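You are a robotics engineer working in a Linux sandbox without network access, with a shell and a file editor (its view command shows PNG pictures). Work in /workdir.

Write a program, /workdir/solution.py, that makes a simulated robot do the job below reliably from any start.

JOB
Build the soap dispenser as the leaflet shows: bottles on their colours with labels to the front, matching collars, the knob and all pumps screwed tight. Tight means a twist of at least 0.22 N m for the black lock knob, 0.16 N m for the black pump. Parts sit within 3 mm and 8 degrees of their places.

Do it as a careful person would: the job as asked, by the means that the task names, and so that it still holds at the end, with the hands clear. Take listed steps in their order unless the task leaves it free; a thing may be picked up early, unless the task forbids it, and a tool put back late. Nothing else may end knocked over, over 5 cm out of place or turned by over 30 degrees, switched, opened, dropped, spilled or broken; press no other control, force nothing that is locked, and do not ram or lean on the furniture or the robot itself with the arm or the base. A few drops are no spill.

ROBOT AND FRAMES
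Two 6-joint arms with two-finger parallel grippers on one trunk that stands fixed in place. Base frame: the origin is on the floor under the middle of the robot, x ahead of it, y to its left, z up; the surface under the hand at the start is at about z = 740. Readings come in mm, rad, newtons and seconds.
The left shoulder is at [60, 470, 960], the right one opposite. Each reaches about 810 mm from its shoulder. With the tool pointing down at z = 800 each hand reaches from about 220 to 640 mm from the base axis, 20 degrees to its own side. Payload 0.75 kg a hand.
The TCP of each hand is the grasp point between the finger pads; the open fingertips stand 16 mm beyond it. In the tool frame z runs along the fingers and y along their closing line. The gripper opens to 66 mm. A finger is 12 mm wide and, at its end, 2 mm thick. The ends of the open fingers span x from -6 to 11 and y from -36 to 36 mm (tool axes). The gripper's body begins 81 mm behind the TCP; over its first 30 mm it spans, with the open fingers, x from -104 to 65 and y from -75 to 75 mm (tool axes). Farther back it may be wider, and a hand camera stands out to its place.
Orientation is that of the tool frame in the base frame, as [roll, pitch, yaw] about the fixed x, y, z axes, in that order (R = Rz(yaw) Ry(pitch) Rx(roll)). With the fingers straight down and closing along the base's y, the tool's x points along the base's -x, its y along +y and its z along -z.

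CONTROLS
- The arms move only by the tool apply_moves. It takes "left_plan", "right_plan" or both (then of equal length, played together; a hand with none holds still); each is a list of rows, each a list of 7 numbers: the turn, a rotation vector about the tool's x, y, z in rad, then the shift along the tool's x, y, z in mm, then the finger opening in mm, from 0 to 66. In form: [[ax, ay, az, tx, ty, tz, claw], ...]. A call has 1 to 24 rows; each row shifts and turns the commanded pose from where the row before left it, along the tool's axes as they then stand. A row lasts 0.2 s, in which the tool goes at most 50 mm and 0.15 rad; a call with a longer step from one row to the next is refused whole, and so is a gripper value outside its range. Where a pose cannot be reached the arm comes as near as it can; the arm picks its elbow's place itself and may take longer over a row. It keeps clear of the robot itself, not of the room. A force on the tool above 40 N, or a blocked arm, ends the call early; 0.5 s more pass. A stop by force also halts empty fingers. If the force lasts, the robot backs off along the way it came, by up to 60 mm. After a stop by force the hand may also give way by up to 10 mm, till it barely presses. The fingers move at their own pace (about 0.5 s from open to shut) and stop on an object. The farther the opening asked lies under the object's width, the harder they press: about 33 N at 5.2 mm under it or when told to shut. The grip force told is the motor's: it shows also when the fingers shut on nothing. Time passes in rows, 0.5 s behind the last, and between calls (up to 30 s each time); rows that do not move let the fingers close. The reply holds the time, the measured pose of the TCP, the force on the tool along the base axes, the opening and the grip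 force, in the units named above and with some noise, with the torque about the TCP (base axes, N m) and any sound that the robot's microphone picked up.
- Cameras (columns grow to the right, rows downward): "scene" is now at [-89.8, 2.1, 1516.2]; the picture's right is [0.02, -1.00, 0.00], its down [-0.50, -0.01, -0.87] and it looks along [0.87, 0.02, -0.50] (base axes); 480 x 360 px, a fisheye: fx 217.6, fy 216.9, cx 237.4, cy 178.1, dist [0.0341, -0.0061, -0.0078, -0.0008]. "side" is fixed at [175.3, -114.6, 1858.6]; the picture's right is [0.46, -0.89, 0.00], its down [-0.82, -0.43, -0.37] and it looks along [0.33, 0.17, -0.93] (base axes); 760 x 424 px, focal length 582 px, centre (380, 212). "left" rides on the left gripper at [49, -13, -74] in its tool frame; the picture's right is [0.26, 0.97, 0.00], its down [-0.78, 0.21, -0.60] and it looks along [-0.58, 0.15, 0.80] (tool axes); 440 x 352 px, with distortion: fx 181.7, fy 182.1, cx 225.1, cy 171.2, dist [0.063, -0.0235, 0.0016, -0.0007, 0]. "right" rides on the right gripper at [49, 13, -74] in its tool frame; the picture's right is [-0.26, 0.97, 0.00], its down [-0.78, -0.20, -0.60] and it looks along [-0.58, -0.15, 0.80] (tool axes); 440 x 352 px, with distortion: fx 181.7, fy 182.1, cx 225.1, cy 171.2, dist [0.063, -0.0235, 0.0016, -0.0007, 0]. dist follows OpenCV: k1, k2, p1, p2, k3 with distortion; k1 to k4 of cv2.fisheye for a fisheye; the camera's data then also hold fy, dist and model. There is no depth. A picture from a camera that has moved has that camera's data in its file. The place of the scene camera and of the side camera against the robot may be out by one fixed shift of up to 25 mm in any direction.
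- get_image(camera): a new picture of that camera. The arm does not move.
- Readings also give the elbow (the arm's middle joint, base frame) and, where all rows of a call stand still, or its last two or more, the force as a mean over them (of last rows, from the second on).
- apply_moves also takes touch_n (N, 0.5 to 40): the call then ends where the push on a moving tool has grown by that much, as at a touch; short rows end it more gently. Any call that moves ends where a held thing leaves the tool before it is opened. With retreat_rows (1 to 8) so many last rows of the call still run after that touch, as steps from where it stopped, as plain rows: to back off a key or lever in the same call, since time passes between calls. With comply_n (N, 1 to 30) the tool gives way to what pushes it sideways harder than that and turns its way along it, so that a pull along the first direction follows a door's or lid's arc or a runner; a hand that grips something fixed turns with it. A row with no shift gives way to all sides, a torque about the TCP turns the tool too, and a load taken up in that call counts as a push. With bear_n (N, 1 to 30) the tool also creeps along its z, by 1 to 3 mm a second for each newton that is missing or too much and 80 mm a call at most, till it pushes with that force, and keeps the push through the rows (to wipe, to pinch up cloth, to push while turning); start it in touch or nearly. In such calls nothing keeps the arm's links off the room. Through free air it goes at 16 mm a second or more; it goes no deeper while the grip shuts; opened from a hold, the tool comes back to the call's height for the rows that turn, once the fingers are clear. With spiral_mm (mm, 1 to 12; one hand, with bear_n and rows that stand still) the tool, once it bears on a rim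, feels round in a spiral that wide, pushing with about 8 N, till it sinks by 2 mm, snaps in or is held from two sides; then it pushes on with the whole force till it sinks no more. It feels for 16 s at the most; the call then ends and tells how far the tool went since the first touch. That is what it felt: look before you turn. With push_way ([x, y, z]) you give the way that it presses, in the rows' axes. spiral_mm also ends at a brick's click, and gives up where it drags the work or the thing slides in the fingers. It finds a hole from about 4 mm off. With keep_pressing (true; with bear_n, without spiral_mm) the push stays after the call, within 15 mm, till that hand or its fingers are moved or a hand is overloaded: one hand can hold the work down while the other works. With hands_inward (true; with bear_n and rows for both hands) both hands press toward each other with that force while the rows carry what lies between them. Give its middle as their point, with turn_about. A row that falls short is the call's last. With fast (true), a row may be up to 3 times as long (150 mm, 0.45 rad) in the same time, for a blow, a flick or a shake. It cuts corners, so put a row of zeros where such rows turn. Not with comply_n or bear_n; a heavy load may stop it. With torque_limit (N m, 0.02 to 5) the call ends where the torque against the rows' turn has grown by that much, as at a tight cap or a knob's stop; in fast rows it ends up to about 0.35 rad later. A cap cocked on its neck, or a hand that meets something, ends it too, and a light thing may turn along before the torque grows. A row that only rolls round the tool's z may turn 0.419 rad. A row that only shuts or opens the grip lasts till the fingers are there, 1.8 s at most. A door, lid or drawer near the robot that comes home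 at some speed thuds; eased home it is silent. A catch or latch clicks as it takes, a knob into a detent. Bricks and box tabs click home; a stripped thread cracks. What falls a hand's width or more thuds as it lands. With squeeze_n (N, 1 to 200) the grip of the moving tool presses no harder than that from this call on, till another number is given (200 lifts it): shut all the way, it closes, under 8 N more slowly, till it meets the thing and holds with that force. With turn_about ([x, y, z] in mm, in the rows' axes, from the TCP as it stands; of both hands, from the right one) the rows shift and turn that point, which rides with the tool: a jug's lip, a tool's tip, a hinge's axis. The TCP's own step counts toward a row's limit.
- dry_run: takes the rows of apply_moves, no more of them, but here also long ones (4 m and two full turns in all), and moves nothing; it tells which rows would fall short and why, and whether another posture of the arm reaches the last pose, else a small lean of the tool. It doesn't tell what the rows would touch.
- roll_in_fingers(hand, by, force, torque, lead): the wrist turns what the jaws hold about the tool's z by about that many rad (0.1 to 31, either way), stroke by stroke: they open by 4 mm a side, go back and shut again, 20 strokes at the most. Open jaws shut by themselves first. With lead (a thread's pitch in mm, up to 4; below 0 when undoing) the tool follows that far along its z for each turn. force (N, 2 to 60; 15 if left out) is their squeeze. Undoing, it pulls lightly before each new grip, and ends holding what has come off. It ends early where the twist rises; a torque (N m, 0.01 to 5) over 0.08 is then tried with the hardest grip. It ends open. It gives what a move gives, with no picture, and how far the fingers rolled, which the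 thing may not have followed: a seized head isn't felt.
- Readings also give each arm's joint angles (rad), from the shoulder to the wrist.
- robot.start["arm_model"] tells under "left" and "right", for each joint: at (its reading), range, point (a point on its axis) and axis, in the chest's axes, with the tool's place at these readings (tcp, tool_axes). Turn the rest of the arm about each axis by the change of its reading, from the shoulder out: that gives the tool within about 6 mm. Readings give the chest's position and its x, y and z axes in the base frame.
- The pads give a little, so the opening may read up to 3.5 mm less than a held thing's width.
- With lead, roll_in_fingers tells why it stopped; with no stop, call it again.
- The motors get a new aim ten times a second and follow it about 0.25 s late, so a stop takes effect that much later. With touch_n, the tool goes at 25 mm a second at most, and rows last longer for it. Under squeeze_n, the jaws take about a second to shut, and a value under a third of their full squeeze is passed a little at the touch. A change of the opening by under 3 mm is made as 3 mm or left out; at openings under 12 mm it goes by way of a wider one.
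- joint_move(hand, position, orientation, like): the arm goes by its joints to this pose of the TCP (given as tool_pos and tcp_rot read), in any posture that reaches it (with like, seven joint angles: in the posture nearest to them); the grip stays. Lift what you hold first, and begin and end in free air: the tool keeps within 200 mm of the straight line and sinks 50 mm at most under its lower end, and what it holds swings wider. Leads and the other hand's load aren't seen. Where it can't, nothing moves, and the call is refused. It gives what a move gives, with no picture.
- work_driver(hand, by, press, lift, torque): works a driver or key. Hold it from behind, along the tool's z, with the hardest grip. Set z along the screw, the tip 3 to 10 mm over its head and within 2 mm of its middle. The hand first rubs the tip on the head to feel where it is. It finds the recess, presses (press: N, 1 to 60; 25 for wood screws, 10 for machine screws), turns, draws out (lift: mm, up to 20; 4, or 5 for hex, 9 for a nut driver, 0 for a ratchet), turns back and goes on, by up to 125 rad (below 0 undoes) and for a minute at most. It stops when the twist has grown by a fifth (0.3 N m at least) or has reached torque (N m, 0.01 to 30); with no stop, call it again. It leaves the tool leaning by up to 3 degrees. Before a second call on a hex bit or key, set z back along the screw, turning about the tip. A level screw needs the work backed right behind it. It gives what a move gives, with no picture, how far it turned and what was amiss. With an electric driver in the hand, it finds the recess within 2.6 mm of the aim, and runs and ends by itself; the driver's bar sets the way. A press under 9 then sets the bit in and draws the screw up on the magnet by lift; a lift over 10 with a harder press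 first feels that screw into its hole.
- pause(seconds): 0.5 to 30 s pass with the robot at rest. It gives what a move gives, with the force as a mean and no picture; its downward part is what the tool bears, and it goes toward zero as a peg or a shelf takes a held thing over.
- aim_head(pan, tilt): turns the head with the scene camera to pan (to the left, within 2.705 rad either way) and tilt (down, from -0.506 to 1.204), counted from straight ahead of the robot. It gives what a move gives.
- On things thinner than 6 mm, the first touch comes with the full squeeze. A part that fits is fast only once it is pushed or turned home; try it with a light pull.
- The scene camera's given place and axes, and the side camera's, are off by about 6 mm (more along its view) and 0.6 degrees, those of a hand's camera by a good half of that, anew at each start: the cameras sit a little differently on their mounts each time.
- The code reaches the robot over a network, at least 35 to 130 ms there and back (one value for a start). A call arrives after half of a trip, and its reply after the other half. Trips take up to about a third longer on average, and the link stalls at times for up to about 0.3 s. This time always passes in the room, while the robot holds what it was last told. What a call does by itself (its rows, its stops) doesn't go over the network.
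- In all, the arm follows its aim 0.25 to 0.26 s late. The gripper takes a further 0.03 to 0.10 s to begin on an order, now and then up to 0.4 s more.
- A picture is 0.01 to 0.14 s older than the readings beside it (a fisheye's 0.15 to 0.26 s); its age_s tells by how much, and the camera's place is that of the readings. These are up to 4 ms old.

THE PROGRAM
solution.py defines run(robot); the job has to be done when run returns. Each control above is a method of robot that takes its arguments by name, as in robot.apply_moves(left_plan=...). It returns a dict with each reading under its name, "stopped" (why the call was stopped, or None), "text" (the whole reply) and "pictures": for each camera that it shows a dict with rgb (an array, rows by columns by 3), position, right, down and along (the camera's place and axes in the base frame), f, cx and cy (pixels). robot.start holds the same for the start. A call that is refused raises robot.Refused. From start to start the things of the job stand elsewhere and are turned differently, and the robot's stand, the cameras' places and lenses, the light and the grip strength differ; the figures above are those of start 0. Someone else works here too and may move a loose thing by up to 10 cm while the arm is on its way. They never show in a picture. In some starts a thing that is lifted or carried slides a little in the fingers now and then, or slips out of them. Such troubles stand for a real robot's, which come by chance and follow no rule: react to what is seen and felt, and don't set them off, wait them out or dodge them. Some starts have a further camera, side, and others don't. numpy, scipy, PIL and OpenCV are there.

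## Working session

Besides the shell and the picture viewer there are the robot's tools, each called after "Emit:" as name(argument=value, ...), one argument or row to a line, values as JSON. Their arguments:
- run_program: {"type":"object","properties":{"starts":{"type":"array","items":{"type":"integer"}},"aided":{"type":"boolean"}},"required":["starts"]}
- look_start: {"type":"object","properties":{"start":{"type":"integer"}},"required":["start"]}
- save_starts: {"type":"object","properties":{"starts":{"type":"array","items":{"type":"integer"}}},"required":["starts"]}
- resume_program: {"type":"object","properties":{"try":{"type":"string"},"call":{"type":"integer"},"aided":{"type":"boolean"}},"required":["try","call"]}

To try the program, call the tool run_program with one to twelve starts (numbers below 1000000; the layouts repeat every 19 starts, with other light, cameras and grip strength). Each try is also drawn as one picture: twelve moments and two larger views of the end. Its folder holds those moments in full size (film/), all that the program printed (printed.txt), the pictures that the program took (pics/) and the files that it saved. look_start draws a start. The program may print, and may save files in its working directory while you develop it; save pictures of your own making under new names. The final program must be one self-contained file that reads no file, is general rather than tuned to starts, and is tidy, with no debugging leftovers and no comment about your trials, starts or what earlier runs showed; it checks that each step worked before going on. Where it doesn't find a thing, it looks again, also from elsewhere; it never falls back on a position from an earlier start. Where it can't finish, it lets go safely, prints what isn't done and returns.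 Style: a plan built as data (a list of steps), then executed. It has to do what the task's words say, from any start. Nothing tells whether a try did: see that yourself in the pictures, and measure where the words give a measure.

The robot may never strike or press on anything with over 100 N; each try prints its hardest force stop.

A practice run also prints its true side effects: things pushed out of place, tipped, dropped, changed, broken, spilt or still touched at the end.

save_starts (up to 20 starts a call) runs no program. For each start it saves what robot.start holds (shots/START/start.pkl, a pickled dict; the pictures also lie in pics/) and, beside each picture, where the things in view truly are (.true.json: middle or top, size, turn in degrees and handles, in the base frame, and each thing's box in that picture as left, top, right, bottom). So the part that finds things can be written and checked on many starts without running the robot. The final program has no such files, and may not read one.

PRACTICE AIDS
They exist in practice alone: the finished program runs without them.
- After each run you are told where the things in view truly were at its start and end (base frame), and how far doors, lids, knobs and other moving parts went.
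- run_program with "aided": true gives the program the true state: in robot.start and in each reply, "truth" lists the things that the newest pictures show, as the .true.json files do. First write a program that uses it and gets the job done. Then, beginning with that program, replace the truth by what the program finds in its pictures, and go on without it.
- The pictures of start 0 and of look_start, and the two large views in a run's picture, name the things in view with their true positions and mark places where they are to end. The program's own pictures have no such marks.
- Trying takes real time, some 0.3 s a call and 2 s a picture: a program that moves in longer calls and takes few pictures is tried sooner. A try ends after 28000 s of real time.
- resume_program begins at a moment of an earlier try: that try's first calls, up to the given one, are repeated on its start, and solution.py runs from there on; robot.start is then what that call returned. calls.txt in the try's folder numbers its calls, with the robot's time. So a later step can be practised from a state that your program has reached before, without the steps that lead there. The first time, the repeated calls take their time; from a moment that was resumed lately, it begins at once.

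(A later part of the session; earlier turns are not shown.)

Emit:
run_program(
  starts=[401,409,410,413,414,415,399,403,407,411,416,417],
)

```text
start 401: the program ran to its end; ended at 343 s after 197 calls; force stops 0; side effects: none; picture: runs/042_start401/film.png
truly, at the start (base frame, mm): dispenser stand middle [407.0, -165.0, 804.0], turned -96.0 degrees; orange shampoo bottle middle [370.0, 242.0, 803.0], turned -69.0 degrees; green conditioner bottle middle [376.0, 20.0, 803.0], turned -70.0 degrees; blue shower gel bottle middle [460.0, 55.0, 803.0], turned -63.0 degrees; lock plate middle [242.0, -213.0, 756.0], turned -86.0 degrees; orange collar middle [215.0, 14.0, 744.0], turned -139.0 degrees; green collar middle [235.0, 174.0, 744.0], turned -109.0 degrees; blue collar middle [287.0, 16.0, 744.0], turned -56.0 degrees; black lock knob middle [326.0, -472.0, 749.0], turned -111.0 degrees; black pump middle [435.0, -421.0, 823.0], turned -114.0 degrees; black pump middle [418.0, -494.0, 823.0], turned -98.0 degrees; black pump middle [401.0, -565.0, 823.0], turned -90.0 degrees; oak pump rack middle [426.0, -495.0, 794.0], turned -104.0 degrees; oak plate rest middle [220.0, -215.0, 747.0], turned -86.0 degrees; leaflet middle [654.0, -109.0, 873.0], turned -84.0 degrees
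truly, at the end (base frame, mm): dispenser stand middle [407.0, -165.0, 804.0], turned -96.0 degrees; orange shampoo bottle middle [398.0, -78.0, 813.0], turned -96.0 degrees; green conditioner bottle middle [389.0, -164.0, 813.0], turned -96.0 degrees; blue shower gel bottle middle [381.0, -248.0, 813.0], turned -95.0 degrees; lock plate middle [242.0, -213.0, 756.0], turned -86.0 degrees; orange collar middle [215.0, 14.0, 744.0], turned -139.0 degrees; green collar middle [235.0, 174.0, 744.0], turned -109.0 degrees; blue collar middle [287.0, 16.0, 744.0], turned -56.0 degrees; black lock knob middle [326.0, -472.0, 749.0], turned -111.0 degrees; black pump middle [435.0, -421.0, 823.0], turned -114.0 degrees; black pump middle [418.0, -494.0, 823.0], turned -98.0 degrees; black pump middle [401.0, -565.0, 823.0], turned -90.0 degrees; oak pump rack middle [426.0, -495.0, 794.0], turned -104.0 degrees
While trying to lay the lock plate over the necks: no hand can get at the plate.
While trying to lay the lock plate over the necks: no hand can get at the plate.
While trying to lay the lock plate over the necks: no hand can get at the plate.
While trying to lay the lock plate over the necks: no hand can get at the plate.
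While trying to lay the lock plate over the necks: no hand can get at the plate.
While trying to lay the lock plate over the necks: no hand can get at the plate.
While trying to lay the lock plate over the necks: no hand can get at the plate.
While trying to lay the lock plate over the necks: no hand can get at the plate.
While trying to lay the lock plate over the necks: no hand can get at the plate.
While trying to lay the lock plate over the necks: no hand can get at the plate.
Giving up: it was not possible to lay the lock plate over the necks. Not done: lay the lock plate over the necks; set the lock knob on the post; screw the lock knob tight; put the blue collar on its bottle; put the green collar on its bottle; put the orange collar on its bottle; set a pump into the orange bottle; screw the pump of the orange bottle tight; set a pump into the green bottle; screw the pump of the green bottle tight; set a pump into the blue bottle; screw the pump of the blue bottle tight

start 409: the program ran to its end; ended at 794 s after 581 calls; force stops 0; side effects: none; picture: runs/042_start409/film.png
truly, at the start (base frame, mm): dispenser stand middle [435.0, -26.0, 804.0], turned -87.0 degrees; orange shampoo bottle middle [573.0, 369.0, 803.0], turned -55.0 degrees; green conditioner bottle middle [568.0, 155.0, 803.0], turned -125.0 degrees; blue shower gel bottle middle [572.0, 272.0, 803.0], turned -5.0 degrees; lock plate middle [280.0, -58.0, 756.0], turned -85.0 degrees; orange collar middle [472.0, 208.0, 744.0], turned -72.0 degrees; green collar middle [352.0, 355.0, 744.0], turned -80.0 degrees; blue collar middle [388.0, 187.0, 744.0], turned -18.0 degrees; black lock knob middle [282.0, -233.0, 749.0], turned -121.0 degrees; black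 pump middle [431.0, -313.0, 823.0], turned -110.0 degrees; black pump middle [418.0, -386.0, 823.0], turned -94.0 degrees; black pump middle [405.0, -458.0, 823.0], turned -86.0 degrees; oak plate rest middle [259.0, -60.0, 747.0], turned -85.0 degrees; oak pump rack middle [426.0, -387.0, 794.0], turned -100.0 degrees; leaflet middle [653.0, -139.0, 873.0], turned -81.0 degrees
truly, at the end (base frame, mm): dispenser stand middle [435.0, -27.0, 804.0], turned -88.0 degrees; orange shampoo bottle middle [414.0, 58.0, 814.0], turned -89.0 degrees; green conditioner bottle middle [418.0, -28.0, 814.0], turned -89.0 degrees; blue shower gel bottle middle [421.0, -112.0, 814.0], turned -89.0 degrees; lock plate middle [439.0, -27.0, 852.0], turned -88.0 degrees; orange collar middle [415.0, 58.0, 859.0], turned -12.0 degrees; green collar middle [418.0, -28.0, 859.0], turned -14.0 degrees; blue collar middle [421.0, -112.0, 859.0], turned 46.0 degrees; black lock knob middle [474.0, -25.0, 863.0], turned -46.0 degrees; black pump middle [411.0, 50.0, 838.0], turned -22.0 degrees; black pump middle [413.0, -35.0, 838.0], turned -36.0 degrees; black pump middle [426.0, -105.0, 838.0], turned 142.0 degrees; oak pump rack middle [428.0, -385.0, 794.0], turned -101.0 degrees
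The dispenser is built.

start 410: the program ran to its end; ended at 1004 s after 698 calls; force stops 0; side effects: none; picture: runs/042_start410/film.png
truly, at the start (base frame, mm): dispenser stand middle [479.0, -132.0, 804.0], turned -84.0 degrees; orange shampoo bottle middle [421.0, 267.0, 803.0], turned -71.0 degrees; green conditioner bottle middle [500.0, 73.0, 803.0], turned -72.0 degrees; blue shower gel bottle middle [439.0, 173.0, 803.0], turned -85.0 degrees; lock plate middle [279.0, -172.0, 756.0], turned -77.0 degrees; orange collar middle [343.0, 166.0, 744.0], turned -112.0 degrees; green collar middle [291.0, 245.0, 744.0], turned -123.0 degrees; blue collar middle [313.0, 79.0, 744.0], turned -138.0 degrees; black lock knob middle [312.0, -342.0, 749.0], turned -79.0 degrees; black pump middle [462.0, -356.0, 823.0], turned -86.0 degrees; black pump middle [480.0, -429.0, 823.0], turned -70.0 degrees; black pump middle [502.0, -637.0, 754.0], turned -115.0 degrees; oak plate rest middle [258.0, -176.0, 747.0], turned -77.0 degrees
truly, at the end (base frame, mm): dispenser stand middle [478.0, -133.0, 804.0], turned -85.0 degrees; orange shampoo bottle middle [454.0, -49.0, 814.0], turned -86.0 degrees; green conditioner bottle middle [462.0, -134.0, 814.0], turned -87.0 degrees; blue shower gel bottle middle [468.0, -219.0, 814.0], turned -85.0 degrees; lock plate middle [482.0, -133.0, 852.0], turned -85.0 degrees; orange collar middle [454.0, -50.0, 859.0], turned -53.0 degrees; green collar middle [461.0, -134.0, 859.0], turned 5.0 degrees; blue collar middle [468.0, -218.0, 859.0], turned -66.0 degrees; black lock knob middle [517.0, -129.0, 863.0], turned 152.0 degrees; black pump middle [453.0, -136.0, 838.0], turned -78.0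 degrees; black pump middle [446.0, -51.0, 838.0], turned -78.0 degrees; black pump middle [461.0, -213.0, 838.0], turned -131.0 degrees; oak pump rack middle [490.0, -425.0, 794.0], turned -77.0 degrees
While trying to stand the blue bottle on its colour: the blue bottle does not go all the way down.
While trying to set a pump into the orange bottle: the pump is not as it was seen.
While trying to set a pump into the blue bottle: the pump is not as it was seen.
The dispenser is built.

start 413: the program ran to its end; ended at 1526 s after 1104 calls; force stops 0; side effects: none; picture: runs/042_start413/film.png
truly, at the start (base frame, mm): dispenser stand middle [512.0, -39.0, 804.0], turned -86.0 degrees; orange shampoo bottle middle [461.0, 448.0, 803.0], turned -89.0 degrees; green conditioner bottle middle [541.0, 214.0, 803.0], turned -94.0 degrees; blue shower gel bottle middle [597.0, 318.0, 803.0], turned -55.0 degrees; lock plate middle [308.0, -11.0, 756.0], turned -95.0 degrees; orange collar middle [505.0, 289.0, 744.0], turned -68.0 degrees; green collar middle [310.0, 282.0, 744.0], turned -128.0 degrees; blue collar middle [414.0, 228.0, 744.0], turned -41.0 degrees; black lock knob middle [365.0, -245.0, 749.0], turned -63.0 degrees; black pump middle [502.0, -275.0, 823.0], turned -114.0 degrees; black pump middle [484.0, -347.0, 823.0], turned -98.0 degrees; black pump middle [474.0, -487.0, 754.0], turned 44.0 degrees; oak plate rest middle [287.0, -9.0, 747.0], turned -95.0 degrees; oak pump rack middle [493.0, -348.0, 794.0], turned -104.0 degrees
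truly, at the end (base frame, mm): dispenser stand middle [514.0, -39.0, 804.0], turned -87.0 degrees; orange shampoo bottle middle [492.0, 45.0, 814.0], turned -87.0 degrees; green conditioner bottle middle [497.0, -40.0, 814.0], turned -88.0 degrees; blue shower gel bottle middle [503.0, -124.0, 813.0], turned -87.0 degrees; lock plate middle [519.0, -38.0, 852.0], turned -87.0 degrees; orange collar middle [492.0, 45.0, 859.0], turned -39.0 degrees; green collar middle [498.0, -39.0, 859.0], turned -59.0 degrees; blue collar middle [503.0, -124.0, 859.0], turned 111.0 degrees; black lock knob middle [553.0, -37.0, 863.0], turned 6.0 degrees; black pump middle [492.0, -47.0, 838.0], turned -36.0 degrees; black pump middle [495.0, 53.0, 838.0], turned 161.0 degrees; black pump middle [412.0, -100.0, 764.0], turned -21.0 degrees; oak pump rack middle [492.0, -349.0, 794.0], turned -103.0 degrees
While trying to put the green collar on its bottle: the green collar is not as it was seen.
While trying to set a pump into the green bottle: the pump has shifted in the fingers.
While trying to set a pump into the green bottle: no hand can get at the pump.
While trying to set a pump into the blue bottle: no hand can get at the pump.
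While trying to set a pump into the blue bottle: no hand can get at the pump.
While trying to set a pump into the blue bottle: no hand can get at the pump.
While trying to set a pump into the blue bottle: no hand can get at the pump.
While trying to set a pump into the blue bottle: no hand can get at the pump.
While trying to set a pump into the blue bottle: no hand can get at the pump.
While trying to set a pump into the blue bottle: no hand can get at the pump.
While trying to set a pump into the blue bottle: no hand can get at the pump.
While trying to set a pump into the blue bottle: no hand can get at the pump.
While trying to set a pump into the blue bottle: no hand can get at the pump.
Giving up: it was not possible to set a pump into the blue bottle. Not done: set a pump into the blue bottle; screw the pump of the blue bottle tight

start 414: the program ran to its end; ended at 1183 s after 782 calls; force stops 0; side effects: none; picture: runs/042_start414/film.png
truly, at the start (base frame, mm): dispenser stand middle [473.0, -81.0, 804.0], turned 88.0 degrees; orange shampoo bottle middle [545.0, 308.0, 803.0], turned -100.0 degrees; green conditioner bottle middle [491.0, 110.0, 803.0], turned -86.0 degrees; blue shower gel bottle middle [419.0, 211.0, 803.0], turned -80.0 degrees; lock plate middle [261.0, -116.0, 756.0], turned -81.0 degrees; orange collar middle [262.0, 185.0, 744.0], turned -66.0 degrees; green collar middle [392.0, 338.0, 744.0], turned -112.0 degrees; blue collar middle [342.0, 110.0, 744.0], turned -68.0 degrees; black lock knob middle [375.0, -225.0, 749.0], turned 173.0 degrees; black pump middle [469.0, -313.0, 754.0], turned -91.0 degrees; black pump middle [454.0, -432.0, 823.0], turned -83.0 degrees; black pump middle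 [456.0, -505.0, 823.0], turned -75.0 degrees; oak plate rest middle [240.0, -119.0, 747.0], turned -81.0 degrees; leaflet middle [691.0, -48.0, 873.0], turned -85.0 degrees; oak pump rack middle [463.0, -431.0, 794.0], turned -89.0 degrees
truly, at the end (base frame, mm): dispenser stand middle [470.0, -81.0, 804.0], turned 88.0 degrees; orange shampoo bottle middle [484.0, -167.0, 814.0], turned 86.0 degrees; green conditioner bottle middle [487.0, -82.0, 814.0], turned 87.0 degrees; blue shower gel bottle middle [489.0, 3.0, 814.0], turned 89.0 degrees; lock plate middle [465.0, -82.0, 852.0], turned 88.0 degrees; orange collar middle [484.0, -167.0, 859.0], turned 112.0 degrees; green collar middle [487.0, -82.0, 859.0], turned 148.0 degrees; blue collar middle [489.0, 4.0, 859.0], turned -121.0 degrees; black lock knob middle [431.0, -80.0, 863.0], turned -56.0 degrees; black pump middle [491.0, -162.0, 838.0], turned 127.0 degrees; black pump middle [492.0, -89.0, 838.0], turned 36.0 degrees; black pump middle [481.0, 3.0, 838.0], turned -93.0 degrees; oak pump rack middle [464.0, -432.0, 794.0], turned -89.0 degrees
While trying to put the blue collar on its bottle: the blue collar does not go all the way down.
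While trying to put the blue collar on its bottle: there is no clear way for the arm.
While trying to put the blue collar on its bottle: the blue collar has shifted in the fingers.
While trying to put the blue collar on its bottle: the blue collar is not as it was seen.
While trying to set a pump into the blue bottle: the pump is not as it was seen.
The dispenser is built.

start 415: the program ran to its end; ended at 865 s after 631 calls; force stops 0; side effects: none; picture: runs/042_start415/film.png
truly, at the start (base frame, mm): dispenser stand middle [473.0, -94.0, 804.0], turned -104.0 degrees; orange shampoo bottle middle [544.0, 340.0, 803.0], turned -49.0 degrees; green conditioner bottle middle [442.0, 112.0, 803.0], turned -118.0 degrees; blue shower gel bottle middle [557.0, 240.0, 803.0], turned -81.0 degrees; lock plate middle [293.0, -61.0, 756.0], turned -95.0 degrees; orange collar middle [327.0, 215.0, 744.0], turned -106.0 degrees; green collar middle [318.0, 298.0, 744.0], turned -124.0 degrees; blue collar middle [279.0, 121.0, 744.0], turned -89.0 degrees; black lock knob middle [293.0, -241.0, 749.0], turned -116.0 degrees; black pump middle [518.0, -303.0, 823.0], turned -108.0 degrees; black pump middle [507.0, -377.0, 823.0], turned -92.0 degrees; black pump middle [497.0, -449.0, 823.0], turned -84.0 degrees; oak plate rest middle [272.0, -59.0, 747.0], turned -95.0 degrees; oak pump rack middle [516.0, -377.0, 794.0], turned -98.0 degrees; leaflet middle [698.0, -58.0, 873.0], turned -85.0 degrees
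truly, at the end (base frame, mm): dispenser stand middle [473.0, -94.0, 804.0], turned -101.0 degrees; orange shampoo bottle middle [473.0, -8.0, 814.0], turned -103.0 degrees; green conditioner bottle middle [456.0, -91.0, 814.0], turned -102.0 degrees; blue shower gel bottle middle [440.0, -175.0, 814.0], turned -102.0 degrees; lock plate middle [477.0, -96.0, 852.0], turned -101.0 degrees; orange collar middle [473.0, -8.0, 859.0], turned 4.0 degrees; green collar middle [457.0, -92.0, 859.0], turned -72.0 degrees; blue collar middle [439.0, -175.0, 859.0], turned -100.0 degrees; black lock knob middle [512.0, -102.0, 863.0], turned 10.0 degrees; black pump middle [443.0, -183.0, 838.0], turned 24.0 degrees; black pump middle [461.0, -84.0, 838.0], turned 145.0 degrees; black pump middle [468.0, -1.0, 838.0], turned -140.0 degrees; oak pump rack middle [523.0, -377.0, 794.0], turned -97.0 degrees
While trying to lay the lock plate over the necks: the plate does not go all the way down.
The dispenser is built.

start 399: the program ran to its end; ended at 1110 s after 785 calls; force stops 0; side effects: none; picture: runs/042_start399/film.png
truly, at the start (base frame, mm): dispenser stand middle [512.0, 19.0, 804.0], turned 83.0 degrees; orange shampoo bottle middle [556.0, 390.0, 803.0], turned -86.0 degrees; green conditioner bottle middle [493.0, 213.0, 803.0], turned -87.0 degrees; blue shower gel bottle middle [641.0, 324.0, 803.0], turned 127.0 degrees; lock plate middle [358.0, 0.0, 756.0], turned -94.0 degrees; orange collar middle [388.0, 288.0, 744.0], turned -49.0 degrees; green collar middle [317.0, 329.0, 744.0], turned -71.0 degrees; blue collar middle [317.0, 204.0, 744.0], turned 24.0 degrees; black lock knob middle [404.0, -207.0, 749.0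], turned -93.0 degrees; black pump middle [511.0, -213.0, 754.0], turned -90.0 degrees; black pump middle [526.0, -326.0, 823.0], turned -76.0 degrees; black pump middle [557.0, -442.0, 758.0], turned -105.0 degrees; oak plate rest middle [337.0, 2.0, 747.0], turned -94.0 degrees; oak pump rack middle [535.0, -323.0, 794.0], turned -82.0 degrees; leaflet middle [719.0, 13.0, 873.0], turned -85.0 degrees
truly, at the end (base frame, mm): dispenser stand middle [508.0, 20.0, 804.0], turned 81.0 degrees; orange shampoo bottle middle [512.0, -66.0, 814.0], turned 79.0 degrees; green conditioner bottle middle [525.0, 18.0, 814.0], turned 80.0 degrees; blue shower gel bottle middle [538.0, 101.0, 814.0], turned 81.0 degrees; lock plate middle [505.0, 21.0, 852.0], turned 81.0 degrees; orange collar middle [512.0, -66.0, 858.0], turned -152.0 degrees; green collar middle [525.0, 17.0, 859.0], turned 15.0 degrees; blue collar middle [538.0, 101.0, 859.0], turned 78.0 degrees; black lock knob middle [470.0, 26.0, 863.0], turned -38.0 degrees; black pump middle [518.0, -60.0, 838.0], turned 134.0 degrees; black pump middle [532.0, 95.0, 838.0], turned -48.0 degrees; black pump middle [533.0, 23.0, 838.0], turned 126.0 degrees
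While trying to screw the pump of the green bottle tight: the fingers missed the pump.
While trying to screw the pump of the green bottle tight: the fingers missed the pump.
The dispenser is built.

start 403: the program ran to its end; ended at 356 s after 221 calls; force stops 0; side effects: none; picture: runs/042_start403/film.png
truly, at the start (base frame, mm): dispenser stand middle [407.0, -18.0, 804.0], turned -85.0 degrees; orange shampoo bottle middle [326.0, 457.0, 803.0], turned -117.0 degrees; green conditioner bottle middle [448.0, 218.0, 803.0], turned -73.0 degrees; blue shower gel bottle middle [528.0, 333.0, 803.0], turned 129.0 degrees; lock plate middle [212.0, -8.0, 756.0], turned -87.0 degrees; orange collar middle [233.0, 296.0, 744.0], turned -79.0 degrees; green collar middle [378.0, 307.0, 744.0], turned -65.0 degrees; blue collar middle [275.0, 221.0, 744.0], turned -116.0 degrees; black lock knob middle [300.0, -201.0, 749.0], turned -97.0 degrees; black pump middle [411.0, -274.0, 823.0], turned -100.0 degrees; black pump middle [411.0, -348.0, 823.0], turned -84.0 degrees; black pump middle [411.0, -422.0, 823.0], turned -76.0 degrees; oak plate rest middle [190.0, -9.0, 747.0], turned -87.0 degrees; leaflet middle [619.0, -77.0, 873.0], turned -87.0 degrees; oak pump rack middle [419.0, -347.0, 794.0], turned -90.0 degrees
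truly, at the end (base frame, mm): dispenser stand middle [407.0, -18.0, 804.0], turned -85.0 degrees; orange shampoo bottle middle [382.0, 66.0, 813.0], turned -85.0 degrees; green conditioner bottle middle [390.0, -19.0, 813.0], turned -85.0 degrees; blue shower gel bottle middle [399.0, -105.0, 813.0], turned -85.0 degrees; lock plate middle [212.0, -8.0, 756.0], turned -87.0 degrees; orange collar middle [233.0, 296.0, 744.0], turned -79.0 degrees; green collar middle [378.0, 307.0, 744.0], turned -65.0 degrees; blue collar middle [275.0, 221.0, 744.0], turned -116.0 degrees; black lock knob middle [300.0, -201.0, 749.0], turned -97.0 degrees; black pump middle [411.0, -274.0, 823.0], turned -100.0 degrees; black pump middle [411.0, -348.0, 823.0], turned -84.0 degrees; black pump middle [411.0, -422.0, 823.0], turned -76.0 degrees; oak pump rack middle [419.0, -347.0, 794.0], turned -90.0 degrees
While trying to lay the lock plate over the necks: no hand can get at the plate.
While trying to lay the lock plate over the necks: no hand can get at the plate.
While trying to lay the lock plate over the necks: no hand can get at the plate.
While trying to lay the lock plate over the necks: no hand can get at the plate.
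While trying to lay the lock plate over the necks: no hand can get at the plate.
While trying to lay the lock plate over the necks: no hand can get at the plate.
While trying to lay the lock plate over the necks: no hand can get at the plate.
While trying to lay the lock plate over the necks: no hand can get at the plate.
While trying to lay the lock plate over the necks: no hand can get at the plate.
While trying to lay the lock plate over the necks: no hand can get at the plate.
Giving up: it was not possible to lay the lock plate over the necks. Not done: lay the lock plate over the necks; set the lock knob on the post; screw the lock knob tight; put the blue collar on its bottle; put the green collar on its bottle; put the orange collar on its bottle; set a pump into the orange bottle; screw the pump of the orange bottle tight; set a pump into the green bottle; screw the pump of the green bottle tight; set a pump into the blue bottle; screw the pump of the blue bottle tight

start 407: the program ran to its end; ended at 920 s after 573 calls; force stops 0; side effects: none; picture: runs/042_start407/film.png
truly, at the start (base frame, mm): dispenser stand middle [389.0, -99.0, 804.0], turned -87.0 degrees; orange shampoo bottle middle [519.0, 372.0, 803.0], turned -111.0 degrees; green conditioner bottle middle [448.0, 175.0, 803.0], turned -134.0 degrees; blue shower gel bottle middle [460.0, 270.0, 803.0], turned -113.0 degrees; lock plate middle [246.0, -94.0, 756.0], turned -92.0 degrees; orange collar middle [235.0, 245.0, 744.0], turned -95.0 degrees; green collar middle [340.0, 280.0, 744.0], turned -81.0 degrees; blue collar middle [356.0, 132.0, 744.0], turned -90.0 degrees; black lock knob middle [342.0, -300.0, 749.0], turned -76.0 degrees; black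 pump middle [458.0, -277.0, 749.0], turned -125.0 degrees; black pump middle [446.0, -397.0, 823.0], turned -81.0 degrees; black pump middle [450.0, -470.0, 823.0], turned -73.0 degrees; oak plate rest middle [225.0, -93.0, 747.0], turned -92.0 degrees; oak pump rack middle [454.0, -396.0, 794.0], turned -87.0 degrees; leaflet middle [684.0, -1.0, 873.0], turned -85.0 degrees
truly, at the end (base frame, mm): dispenser stand middle [389.0, -99.0, 804.0], turned -87.0 degrees; orange shampoo bottle middle [367.0, -15.0, 814.0], turned -88.0 degrees; green conditioner bottle middle [372.0, -100.0, 814.0], turned -89.0 degrees; blue shower gel bottle middle [376.0, -184.0, 814.0], turned -87.0 degrees; lock plate middle [393.0, -99.0, 852.0], turned -88.0 degrees; orange collar middle [367.0, -15.0, 859.0], turned -4.0 degrees; green collar middle [372.0, -100.0, 859.0], turned 161.0 degrees; blue collar middle [376.0, -185.0, 859.0], turned -27.0 degrees; black lock knob middle [428.0, -97.0, 863.0], turned 55.0 degrees; black pump middle [368.0, -181.0, 838.0], turned -116.0 degrees; black pump middle [377.0, -93.0, 838.0], turned 143.0 degrees; black pump middle [373.0, -22.0, 838.0], turned 41.0 degrees; oak pump rack middle [458.0, -396.0, 794.0], turned -86.0 degrees
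While trying to lay the lock plate over the necks: the plate does not go all the way down.
While trying to set a pump into the orange bottle: the pump is not as it was seen.
The dispenser is built.

start 411: the program ran to its end; ended at 1072 s after 847 calls; force stops 0; side effects: none; picture: runs/042_start411/film.png
truly, at the start (base frame, mm): dispenser stand middle [490.0, -27.0, 804.0], turned -91.0 degrees; orange shampoo bottle middle [582.0, 419.0, 803.0], turned -86.0 degrees; green conditioner bottle middle [569.0, 165.0, 803.0], turned -122.0 degrees; blue shower gel bottle middle [520.0, 316.0, 803.0], turned -41.0 degrees; lock plate middle [324.0, 52.0, 756.0], turned -88.0 degrees; orange collar middle [319.0, 244.0, 744.0], turned -105.0 degrees; green collar middle [285.0, 340.0, 744.0], turned -86.0 degrees; blue collar middle [429.0, 220.0, 744.0], turned 78.0 degrees; black lock knob middle [304.0, -136.0, 749.0], turned -16.0 degrees; black pump middle [637.0, -264.0, 823.0], turned -127.0 degrees; black pump middle [603.0, -331.0, 823.0], turned -111.0 degrees; black pump middle [531.0, -460.0, 754.0], turned -131.0 degrees; oak plate rest middle [303.0, 51.0, 747.0], turned -88.0 degrees; oak pump rack middle [611.0, -334.0, 794.0], turned -117.0 degrees
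truly, at the end (base frame, mm): dispenser stand middle [488.0, -26.0, 804.0], turned -91.0 degrees; orange shampoo bottle middle [472.0, 59.0, 814.0], turned -92.0 degrees; green conditioner bottle middle [471.0, -26.0, 814.0], turned -92.0 degrees; blue shower gel bottle middle [470.0, -111.0, 814.0], turned -92.0 degrees; lock plate middle [493.0, -27.0, 852.0], turned -91.0 degrees; orange collar middle [472.0, 59.0, 859.0], turned 136.0 degrees; green collar middle [472.0, -26.0, 859.0], turned -31.0 degrees; blue collar middle [470.0, -111.0, 859.0], turned -133.0 degrees; black lock knob middle [527.0, -27.0, 863.0], turned -148.0 degrees; black pump middle [479.0, -21.0, 838.0], turned 124.0 degrees; black pump middle [473.0, 68.0, 838.0], turned 173.0 degrees; black pump middle [462.0, -108.0, 838.0], turned -114.0 degrees
The dispenser is built.

start 416: the program ran to its end; ended at 3295 s after 3065 calls; force stops 0; side effects: none; picture: runs/042_start416/film.png
truly, at the start (base frame, mm): dispenser stand middle [538.0, -5.0, 804.0], turned -96.0 degrees; orange shampoo bottle middle [662.0, 314.0, 803.0], turned 70.0 degrees; green conditioner bottle middle [609.0, 211.0, 803.0], turned -110.0 degrees; blue shower gel bottle middle [505.0, 201.0, 803.0], turned -85.0 degrees; lock plate middle [368.0, 20.0, 756.0], turned -84.0 degrees; orange collar middle [404.0, 303.0, 744.0], turned -84.0 degrees; green collar middle [312.0, 268.0, 744.0], turned -119.0 degrees; blue collar middle [399.0, 188.0, 744.0], turned -43.0 degrees; black lock knob middle [411.0, -156.0, 749.0], turned -173.0 degrees; black pump middle [502.0, -224.0, 823.0], turned -95.0 degrees; black pump middle [508.0, -299.0, 823.0], turned -79.0 degrees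; black pump middle [536.0, -473.0, 754.0], turned -114.0 degrees; oak plate rest middle [346.0, 18.0, 747.0], turned -84.0 degrees; oak pump rack middle [517.0, -297.0, 794.0], turned -85.0 degrees
truly, at the end (base frame, mm): dispenser stand middle [547.0, -7.0, 804.0], turned -101.0 degrees; orange shampoo bottle middle [545.0, 80.0, 814.0], turned 79.0 degrees; green conditioner bottle middle [530.0, -4.0, 813.0], turned -101.0 degrees; blue shower gel bottle middle [514.0, -86.0, 813.0], turned -101.0 degrees; lock plate middle [551.0, -8.0, 852.0], turned -100.0 degrees; orange collar middle [545.0, 80.0, 859.0], turned 127.0 degrees; green collar middle [529.0, -4.0, 859.0], turned -41.0 degrees; blue collar middle [514.0, -86.0, 859.0], turned 169.0 degrees; black lock knob middle [586.0, -14.0, 863.0], turned -129.0 degrees; black pump middle [537.0, 81.0, 843.0], turned -95.0 degrees; black pump middle [523.0, 1.0, 842.0], turned -124.0 degrees; black pump middle [536.0, -473.0, 754.0], turned -114.0 degrees
While trying to stand the blue bottle on its colour: the blue bottle has shifted in the fingers.
While trying to screw the lock knob tight: the fingers did not get round the knob.
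While trying to screw the pump of the green bottle tight: the fingers did not get round the pump.
While trying to screw the pump of the green bottle tight: the fingers did not get round the pump.
While trying to screw the pump of the green bottle tight: the fingers did not get round the pump.
While trying to screw the pump of the green bottle tight: the fingers did not get round the pump.
While trying to screw the pump of the green bottle tight: the fingers did not get round the pump.
While trying to screw the pump of the green bottle tight: the pump does not get tight.
While trying to screw the pump of the green bottle tight: the pump does not get tight.
While trying to screw the pump of the green bottle tight: the pump does not get tight.
While trying to screw the pump of the green bottle tight: the pump does not get tight.
While trying to screw the pump of the green bottle tight: the pump does not get tight.
Giving up: it was not possible to screw the pump of the green bottle tight. Not done: screw the pump of the green bottle tight; set a pump into the blue bottle; screw the pump of the blue bottle tight

start 417: the program ran to its end; ended at 1583 s after 1164 calls; force stops 0; side effects: none; picture: runs/042_start417/film.png
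truly, at the start (base frame, mm): dispenser stand middle [519.0, -20.0, 804.0], turned 70.0 degrees; orange shampoo bottle middle [554.0, 443.0, 803.0], turned -113.0 degrees; green conditioner bottle middle [496.0, 233.0, 803.0], turned -87.0 degrees; blue shower gel bottle middle [620.0, 341.0, 803.0], turned -65.0 degrees; lock plate middle [330.0, 2.0, 756.0], turned -90.0 degrees; orange collar middle [299.0, 194.0, 744.0], turned 156.0 degrees; green collar middle [472.0, 340.0, 744.0], turned -127.0 degrees; blue collar middle [398.0, 222.0, 744.0], turned -121.0 degrees; black lock knob middle [346.0, -210.0, 749.0], turned 103.0 degrees; black pump middle [634.0, -253.0, 823.0], turned -119.0 degrees; black pump middle [610.0, -324.0, 823.0], turned -103.0 degrees; black pump middle [573.0, -459.0, 754.0], turned -103.0 degrees; oak plate rest middle [309.0, 1.0, 747.0], turned -90.0 degrees; oak pump rack middle [618.0, -325.0, 794.0], turned -109.0 degrees
truly, at the end (base frame, mm): dispenser stand middle [518.0, -16.0, 804.0], turned 70.0 degrees; orange shampoo bottle middle [505.0, -102.0, 814.0], turned 68.0 degrees; green conditioner bottle middle [534.0, -22.0, 814.0], turned 68.0 degrees; blue shower gel bottle middle [563.0, 58.0, 814.0], turned 69.0 degrees; lock plate middle [514.0, -14.0, 852.0], turned 70.0 degrees; orange collar middle [506.0, -102.0, 859.0], turned -93.0 degrees; green collar middle [534.0, -22.0, 859.0], turned -58.0 degrees; blue collar middle [564.0, 58.0, 859.0], turned -17.0 degrees; black lock knob middle [481.0, -3.0, 863.0], turned 2.0 degrees; black pump middle [525.0, -20.0, 838.0], turned -104.0 degrees; black pump middle [559.0, 50.0, 838.0], turned -28.0 degrees; black pump middle [497.0, -98.0, 838.0],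 turned -119.0 degrees
While trying to set a pump into the blue bottle: the pump is not as it was seen.
While trying to set a pump into the blue bottle: the pump is not as it was seen.
While trying to screw the pump of the blue bottle tight: the fingers missed the pump.
While trying to screw the pump of the blue bottle tight: the fingers missed the pump.
While trying to screw the pump of the green bottle tight: the fingers did not get round the pump.
The dispenser is built.
```

```bash
cd /workdir; cat > /tmp/sheet.py <<'EOF'
import sys,glob,cv2,numpy as np,os
ims=[]
for a in sys.argv[1:]:
    run,sel=a.split(':'); fs=sorted(glob.glob(f'/workdir/runs/{run}/pics/*.png'),key=lambda f:int(os.path.basename(f).split('_')[0]))
    for k in eval(sel):
        im=cv2.resize(cv2.imread(fs[k]),(325,260)); cv2.putText(im,run[-3:]+' '+os.path.basename(fs[k])[:-4],(3,14),0,0.5,(0,255,255),1); ims.append(im)
ims+=[ims[0]*0]*(-len(ims)%4)
cv2.imwrite('/tmp/v.png',np.vstack([np.hstack(ims[k:k+4]) for k in range(0,len(ims),4)]))
EOF
python3 /tmp/sheet.py "042_start401:[-4,-3,-2,-1]" "042_start403:[-4,-3,-2,-1]" "042_start413:[-4,-3,-2,-1]"; ls runs/042_start401 runs/042_start401/pics | head -40 | tr '\n' ' '; cat runs/042_start401/pics/$(ls runs/042_start401/pics | grep json | tail -1) | cut -c1-700; head -5 runs/042_start401/calls.txt
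```

```text
runs/042_start401: calls.txt film film.png pics printed.txt solution.py  runs/042_start401/pics: 000_left.json 000_left.png 000_right.json 000_right.png 000_scene.json 000_scene.png 000_side.json 000_side.png 007_scene.json 007_scene.png 010_right.json 010_right.png 013_right.json 013_right.png 016_right.json 016_right.png 019_right.json 019_right.png 023_left.json 023_left.png 026_left.json 026_left.png 029_left.json 029_left.png 031_left.json 031_left.png 036_right.json 036_right.png 038_right.json 038_right.png 046_right.json {"position": [223.8, -205.6, 1000.8], "right": [0.2514, 0.9664, -0.0529], "down": [0.8892, -0.209, 0.407], "along": [0.3823, -0.1493, -0.9119], "f": 181.7, "cx": 225.1, "cy": 171.2, "fy": 182.1, "dist": [0.063, -0.0235, 0.0016, -0.0007, 0], "model": "radial", "age_s": 0.032}
1 1.6 s aim_head
2 2.4 s joint_move
3 6.8 s apply_moves
4 7.6 s joint_move
5 10.8 s apply_moves
```

View /tmp/v.png

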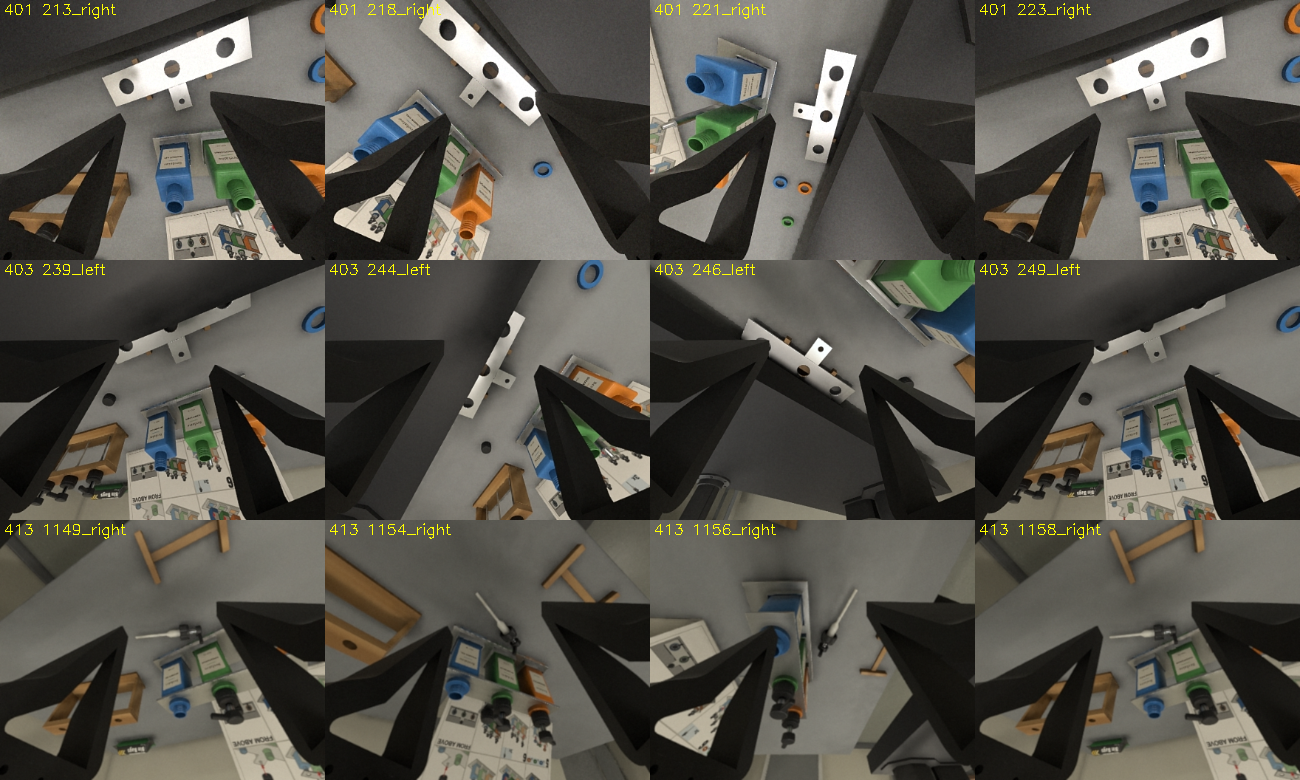

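```bash
cd /workdir; diff -r /tmp/src_037 src; ls runs | tail -30
```

```text
diff -r /tmp/src_037/20_motion.py src/20_motion.py
206c206,210
<         return self.settle(goal, pinch, slack=slack) or norm(apply(goal, pinch) - apply(self.pose(), pinch)) < 6
---
>         if self.settle(goal, pinch, slack=slack):
>             return True
>         if self.level(pinch) > apply(goal, pinch)[2] + 4 and self.miss(goal, pinch)[0] < 6:
>             self.dip(pinch, apply(goal, pinch)[2])
>         return norm(apply(goal, pinch) - apply(self.pose(), pinch)) < 6
diff -r /tmp/src_037/40_belief.py src/40_belief.py
7a8
> PROPPED = np.array([0.1, 0.1, 0.15, 8.0, 8.0, 3.0])
diff -r /tmp/src_037/55_search.py src/55_search.py
37,38c37,39
<     "plate": [LOOKOUTS["plate"],
<               Lookout("metal", (22, 0, 4), 50, headings(48, height=REST_TOP / 2), 0.68, LYING * [1, 1, 1, 1, 1, 2.5])],
---
>     "plate": [LOOKOUTS["plate"], Lookout("metal", (22, 0, 4), 50, headings(48), 0.68),
>               *(Lookout("metal", (22, 0, 4), 50, headings(48, height=height, tilt=tilt), 0.68, PROPPED) for height, tilt in
>                 ((13, rx(-0.19)), (7, rx(0.25)), (10, ry(0.08)), (10, ry(-0.08))))],
63a65,69
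> def breadth(normals):
>     """1 for an outline that runs in many directions, down to 0 for a sliver, which any straight edge would match."""
>     return ramp(np.linalg.eigvalsh(normals.T @ normals)[0] / max(len(normals), 1), 0.07, 0.17)
> 
> 
76c82
<     return scores.max(), shifted(pose, shifts[np.argmax(scores)])
---
>     return scores.max() * breadth(normals), shifted(pose, shifts[np.argmax(scores)])
104c110,111
<     return [(*best_shift(view, thing, pose, LOOKOUTS[thing.kind].mark, 5.0), 2 * PERCHED, carrier) for pose in poses]
---
>     guesses = [(*best_shift(view, thing, pose, LOOKOUTS[thing.kind].mark, 5.0), 2 * PERCHED, carrier) for pose in poses]
>     return [(1.0, poses[0], SET_DOWN, carrier), *guesses]
121a129
>             merit *= 1.0 if carrier else breadth(view.image_of(outline, probe.pose())[2])
149c157
<         if any(norm(skin - other).max() < (14 if not thing.held else 7) for other in tried) or neighbours > 3 and not thing.held:
---
>         if any(norm(skin - other).max() < (7 if carrier else 14) for other in tried) or neighbours > 3 and not thing.held:
154a163
>             merit += 0.1 * (doubt is SET_DOWN)  # the seat itself is the likeliest place
diff -r /tmp/src_037/60_planning.py src/60_planning.py
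10a11
> FLUSH = 16.0  # the depth of a grip with the very fingertips, which are set down on the table for it
61c62,64
<               *(Handling("plate", 53.4, OPEN, (x, 0, 2), 6, (0, 0.15, 0.3, 0.45, 0.6), (0, np.pi), 1.5) for x in (-35, 35))],
---
>               Handling("plate", 31.8, 52, (0, 36, 2), FLUSH, (0, 0.15, 0.3, 0.45), (-np.pi / 2, np.pi / 2), 6.0),
>               *(Handling("plate", 53.4, OPEN, (x, 0, 2), depth, (0, 0.15, 0.3, 0.45, 0.6), (0, np.pi), cost)
>                 for x in (-35, 35) for depth, cost in ((6, 1.5), (11, 5.0), (FLUSH, 6.0)))],
diff -r /tmp/src_037/80_steps.py src/80_steps.py
78c78,81
<     gripped = arm.reach(thing.pose() @ grasp, handling.depth, 1.5) and arm.grip(0) and holds(arm, thing)
---
>     reached = arm.reach(thing.pose() @ grasp, handling.depth, 1.5)
>     if reached and handling.depth == FLUSH:
>         arm.dip((0, 0, FLUSH), arm.level((0, 0, FLUSH)) - 7)
>     gripped = reached and arm.grip(0) and holds(arm, thing)
171c174,175
<     slack = PERCHED if carrier else STANDING if upright(seat()) else LYING
---
>     unsteady = thing.kind == "plate" and thing.fallen  # its fall may have pushed the rest away
>     slack = PERCHED if carrier else STANDING if upright(seat()) and not unsteady else LYING
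036_start225
036_start227
037_start304
037_start305
037_start306
037_start307
037_start308
037_start309
037_start312
037_start313
037_start316
037_start318
037_start321
037_start322
038_start316
039_start309
040_start309
041_start309
042_start399
042_start401
042_start403
042_start407
042_start409
042_start410
042_start411
042_start413
042_start414
042_start415
042_start416
042_start417
```

```bash
cd /workdir; cat /tmp/e_cost.py; echo ------; cat /tmp/e_plate.py; echo -----; cat runs/042_start401/printed.txt | head -40; wc -l src/*.py
```

```text
import sys; sys.path.insert(0,'/workdir/dev')
from replay import *
cell,n,k=load_state('/workdir/runs/037_start321/snaps/step3.pk')
thing=cell.thing('plate'); seats=Seats(cell.thing('stand'),np.array([frame(p=(0,POCKET_Y,SHOULDERS))]),(27,18))
ALL=list(CARRYING['plate'])
for k,h in enumerate(ALL):
    CARRYING['plate']=[h]; m=plan_move(cell,thing,seats,False); print(k,h.pinch,h.depth,round(m.cost,1),m.arm and m.arm.side)
------
import sys; sys.path.insert(0,'/workdir/dev')
from replay import *
import replay as R
g=R.__dict__
TG=g['try_guess']; log=[]
def tg(view,probe,things,belief,fewest,pose,doubt,carrier):
    m,f=TG(view,probe,things,belief,fewest,pose,doubt,carrier)
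    if probe.kind=='plate': log.append((m,pose,f,carrier))
    return m,f
g['try_guess']=tg
ims=[]
for a in sys.argv[1:]:
    run,n=a.split(':'); log.clear()
    cell,cam,pic,truth,seek=replay(run,int(n)); cell.thing('plate').known=False
    arm=cell.arms[cam]; keep={}; O=g['observe']
    def ob(view,things,belief): keep['view']=view; return O(view,things,belief)
    g['observe']=ob; t=time.time(); cell.look(arm,[cell.thing('plate')]); g['observe']=O
    print(a,f'{time.time()-t:.0f}s', 'FOUND' if cell.thing('plate').known else '-')
    for m,pose,f,c in sorted(log,key=lambda e:-e[0])[:3]:
        print('   ',np.round(pose[:3,3]),round(np.degrees(heading(pose))),np.round(pose[:2,2],2),'->',round(m,2),np.round(f[:3,3]),round(np.degrees(heading(f))),'tilt',np.round(f[:2,2],2), c and c.kind)
    ims.append(shot(cell,keep['view']))
save(ims,2)
-----
While trying to lay the lock plate over the necks: no hand can get at the plate.
While trying to lay the lock plate over the necks: no hand can get at the plate.
While trying to lay the lock plate over the necks: no hand can get at the plate.
While trying to lay the lock plate over the necks: no hand can get at the plate.
While trying to lay the lock plate over the necks: no hand can get at the plate.
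While trying to lay the lock plate over the necks: no hand can get at the plate.
While trying to lay the lock plate over the necks: no hand can get at the plate.
While trying to lay the lock plate over the necks: no hand can get at the plate.
While trying to lay the lock plate over the necks: no hand can get at the plate.
While trying to lay the lock plate over the necks: no hand can get at the plate.
Giving up: it was not possible to lay the lock plate over the necks. Not done: lay the lock plate over the necks; set the lock knob on the post; screw the lock knob tight; put the blue collar on its bottle; put the green collar on its bottle; put the orange collar on its bottle; set a pump into the orange bottle; screw the pump of the orange bottle tight; set a pump into the green bottle; screw the pump of the green bottle tight; set a pump into the blue bottle; screw the pump of the blue bottle tight
   184 src/10_math.py
   227 src/20_motion.py
   189 src/30_shapes.py
   134 src/40_belief.py
   315 src/50_vision.py
   215 src/55_search.py
   246 src/60_planning.py
   177 src/70_cell.py
   407 src/80_steps.py
    85 src/90_run.py
  2179 total
```

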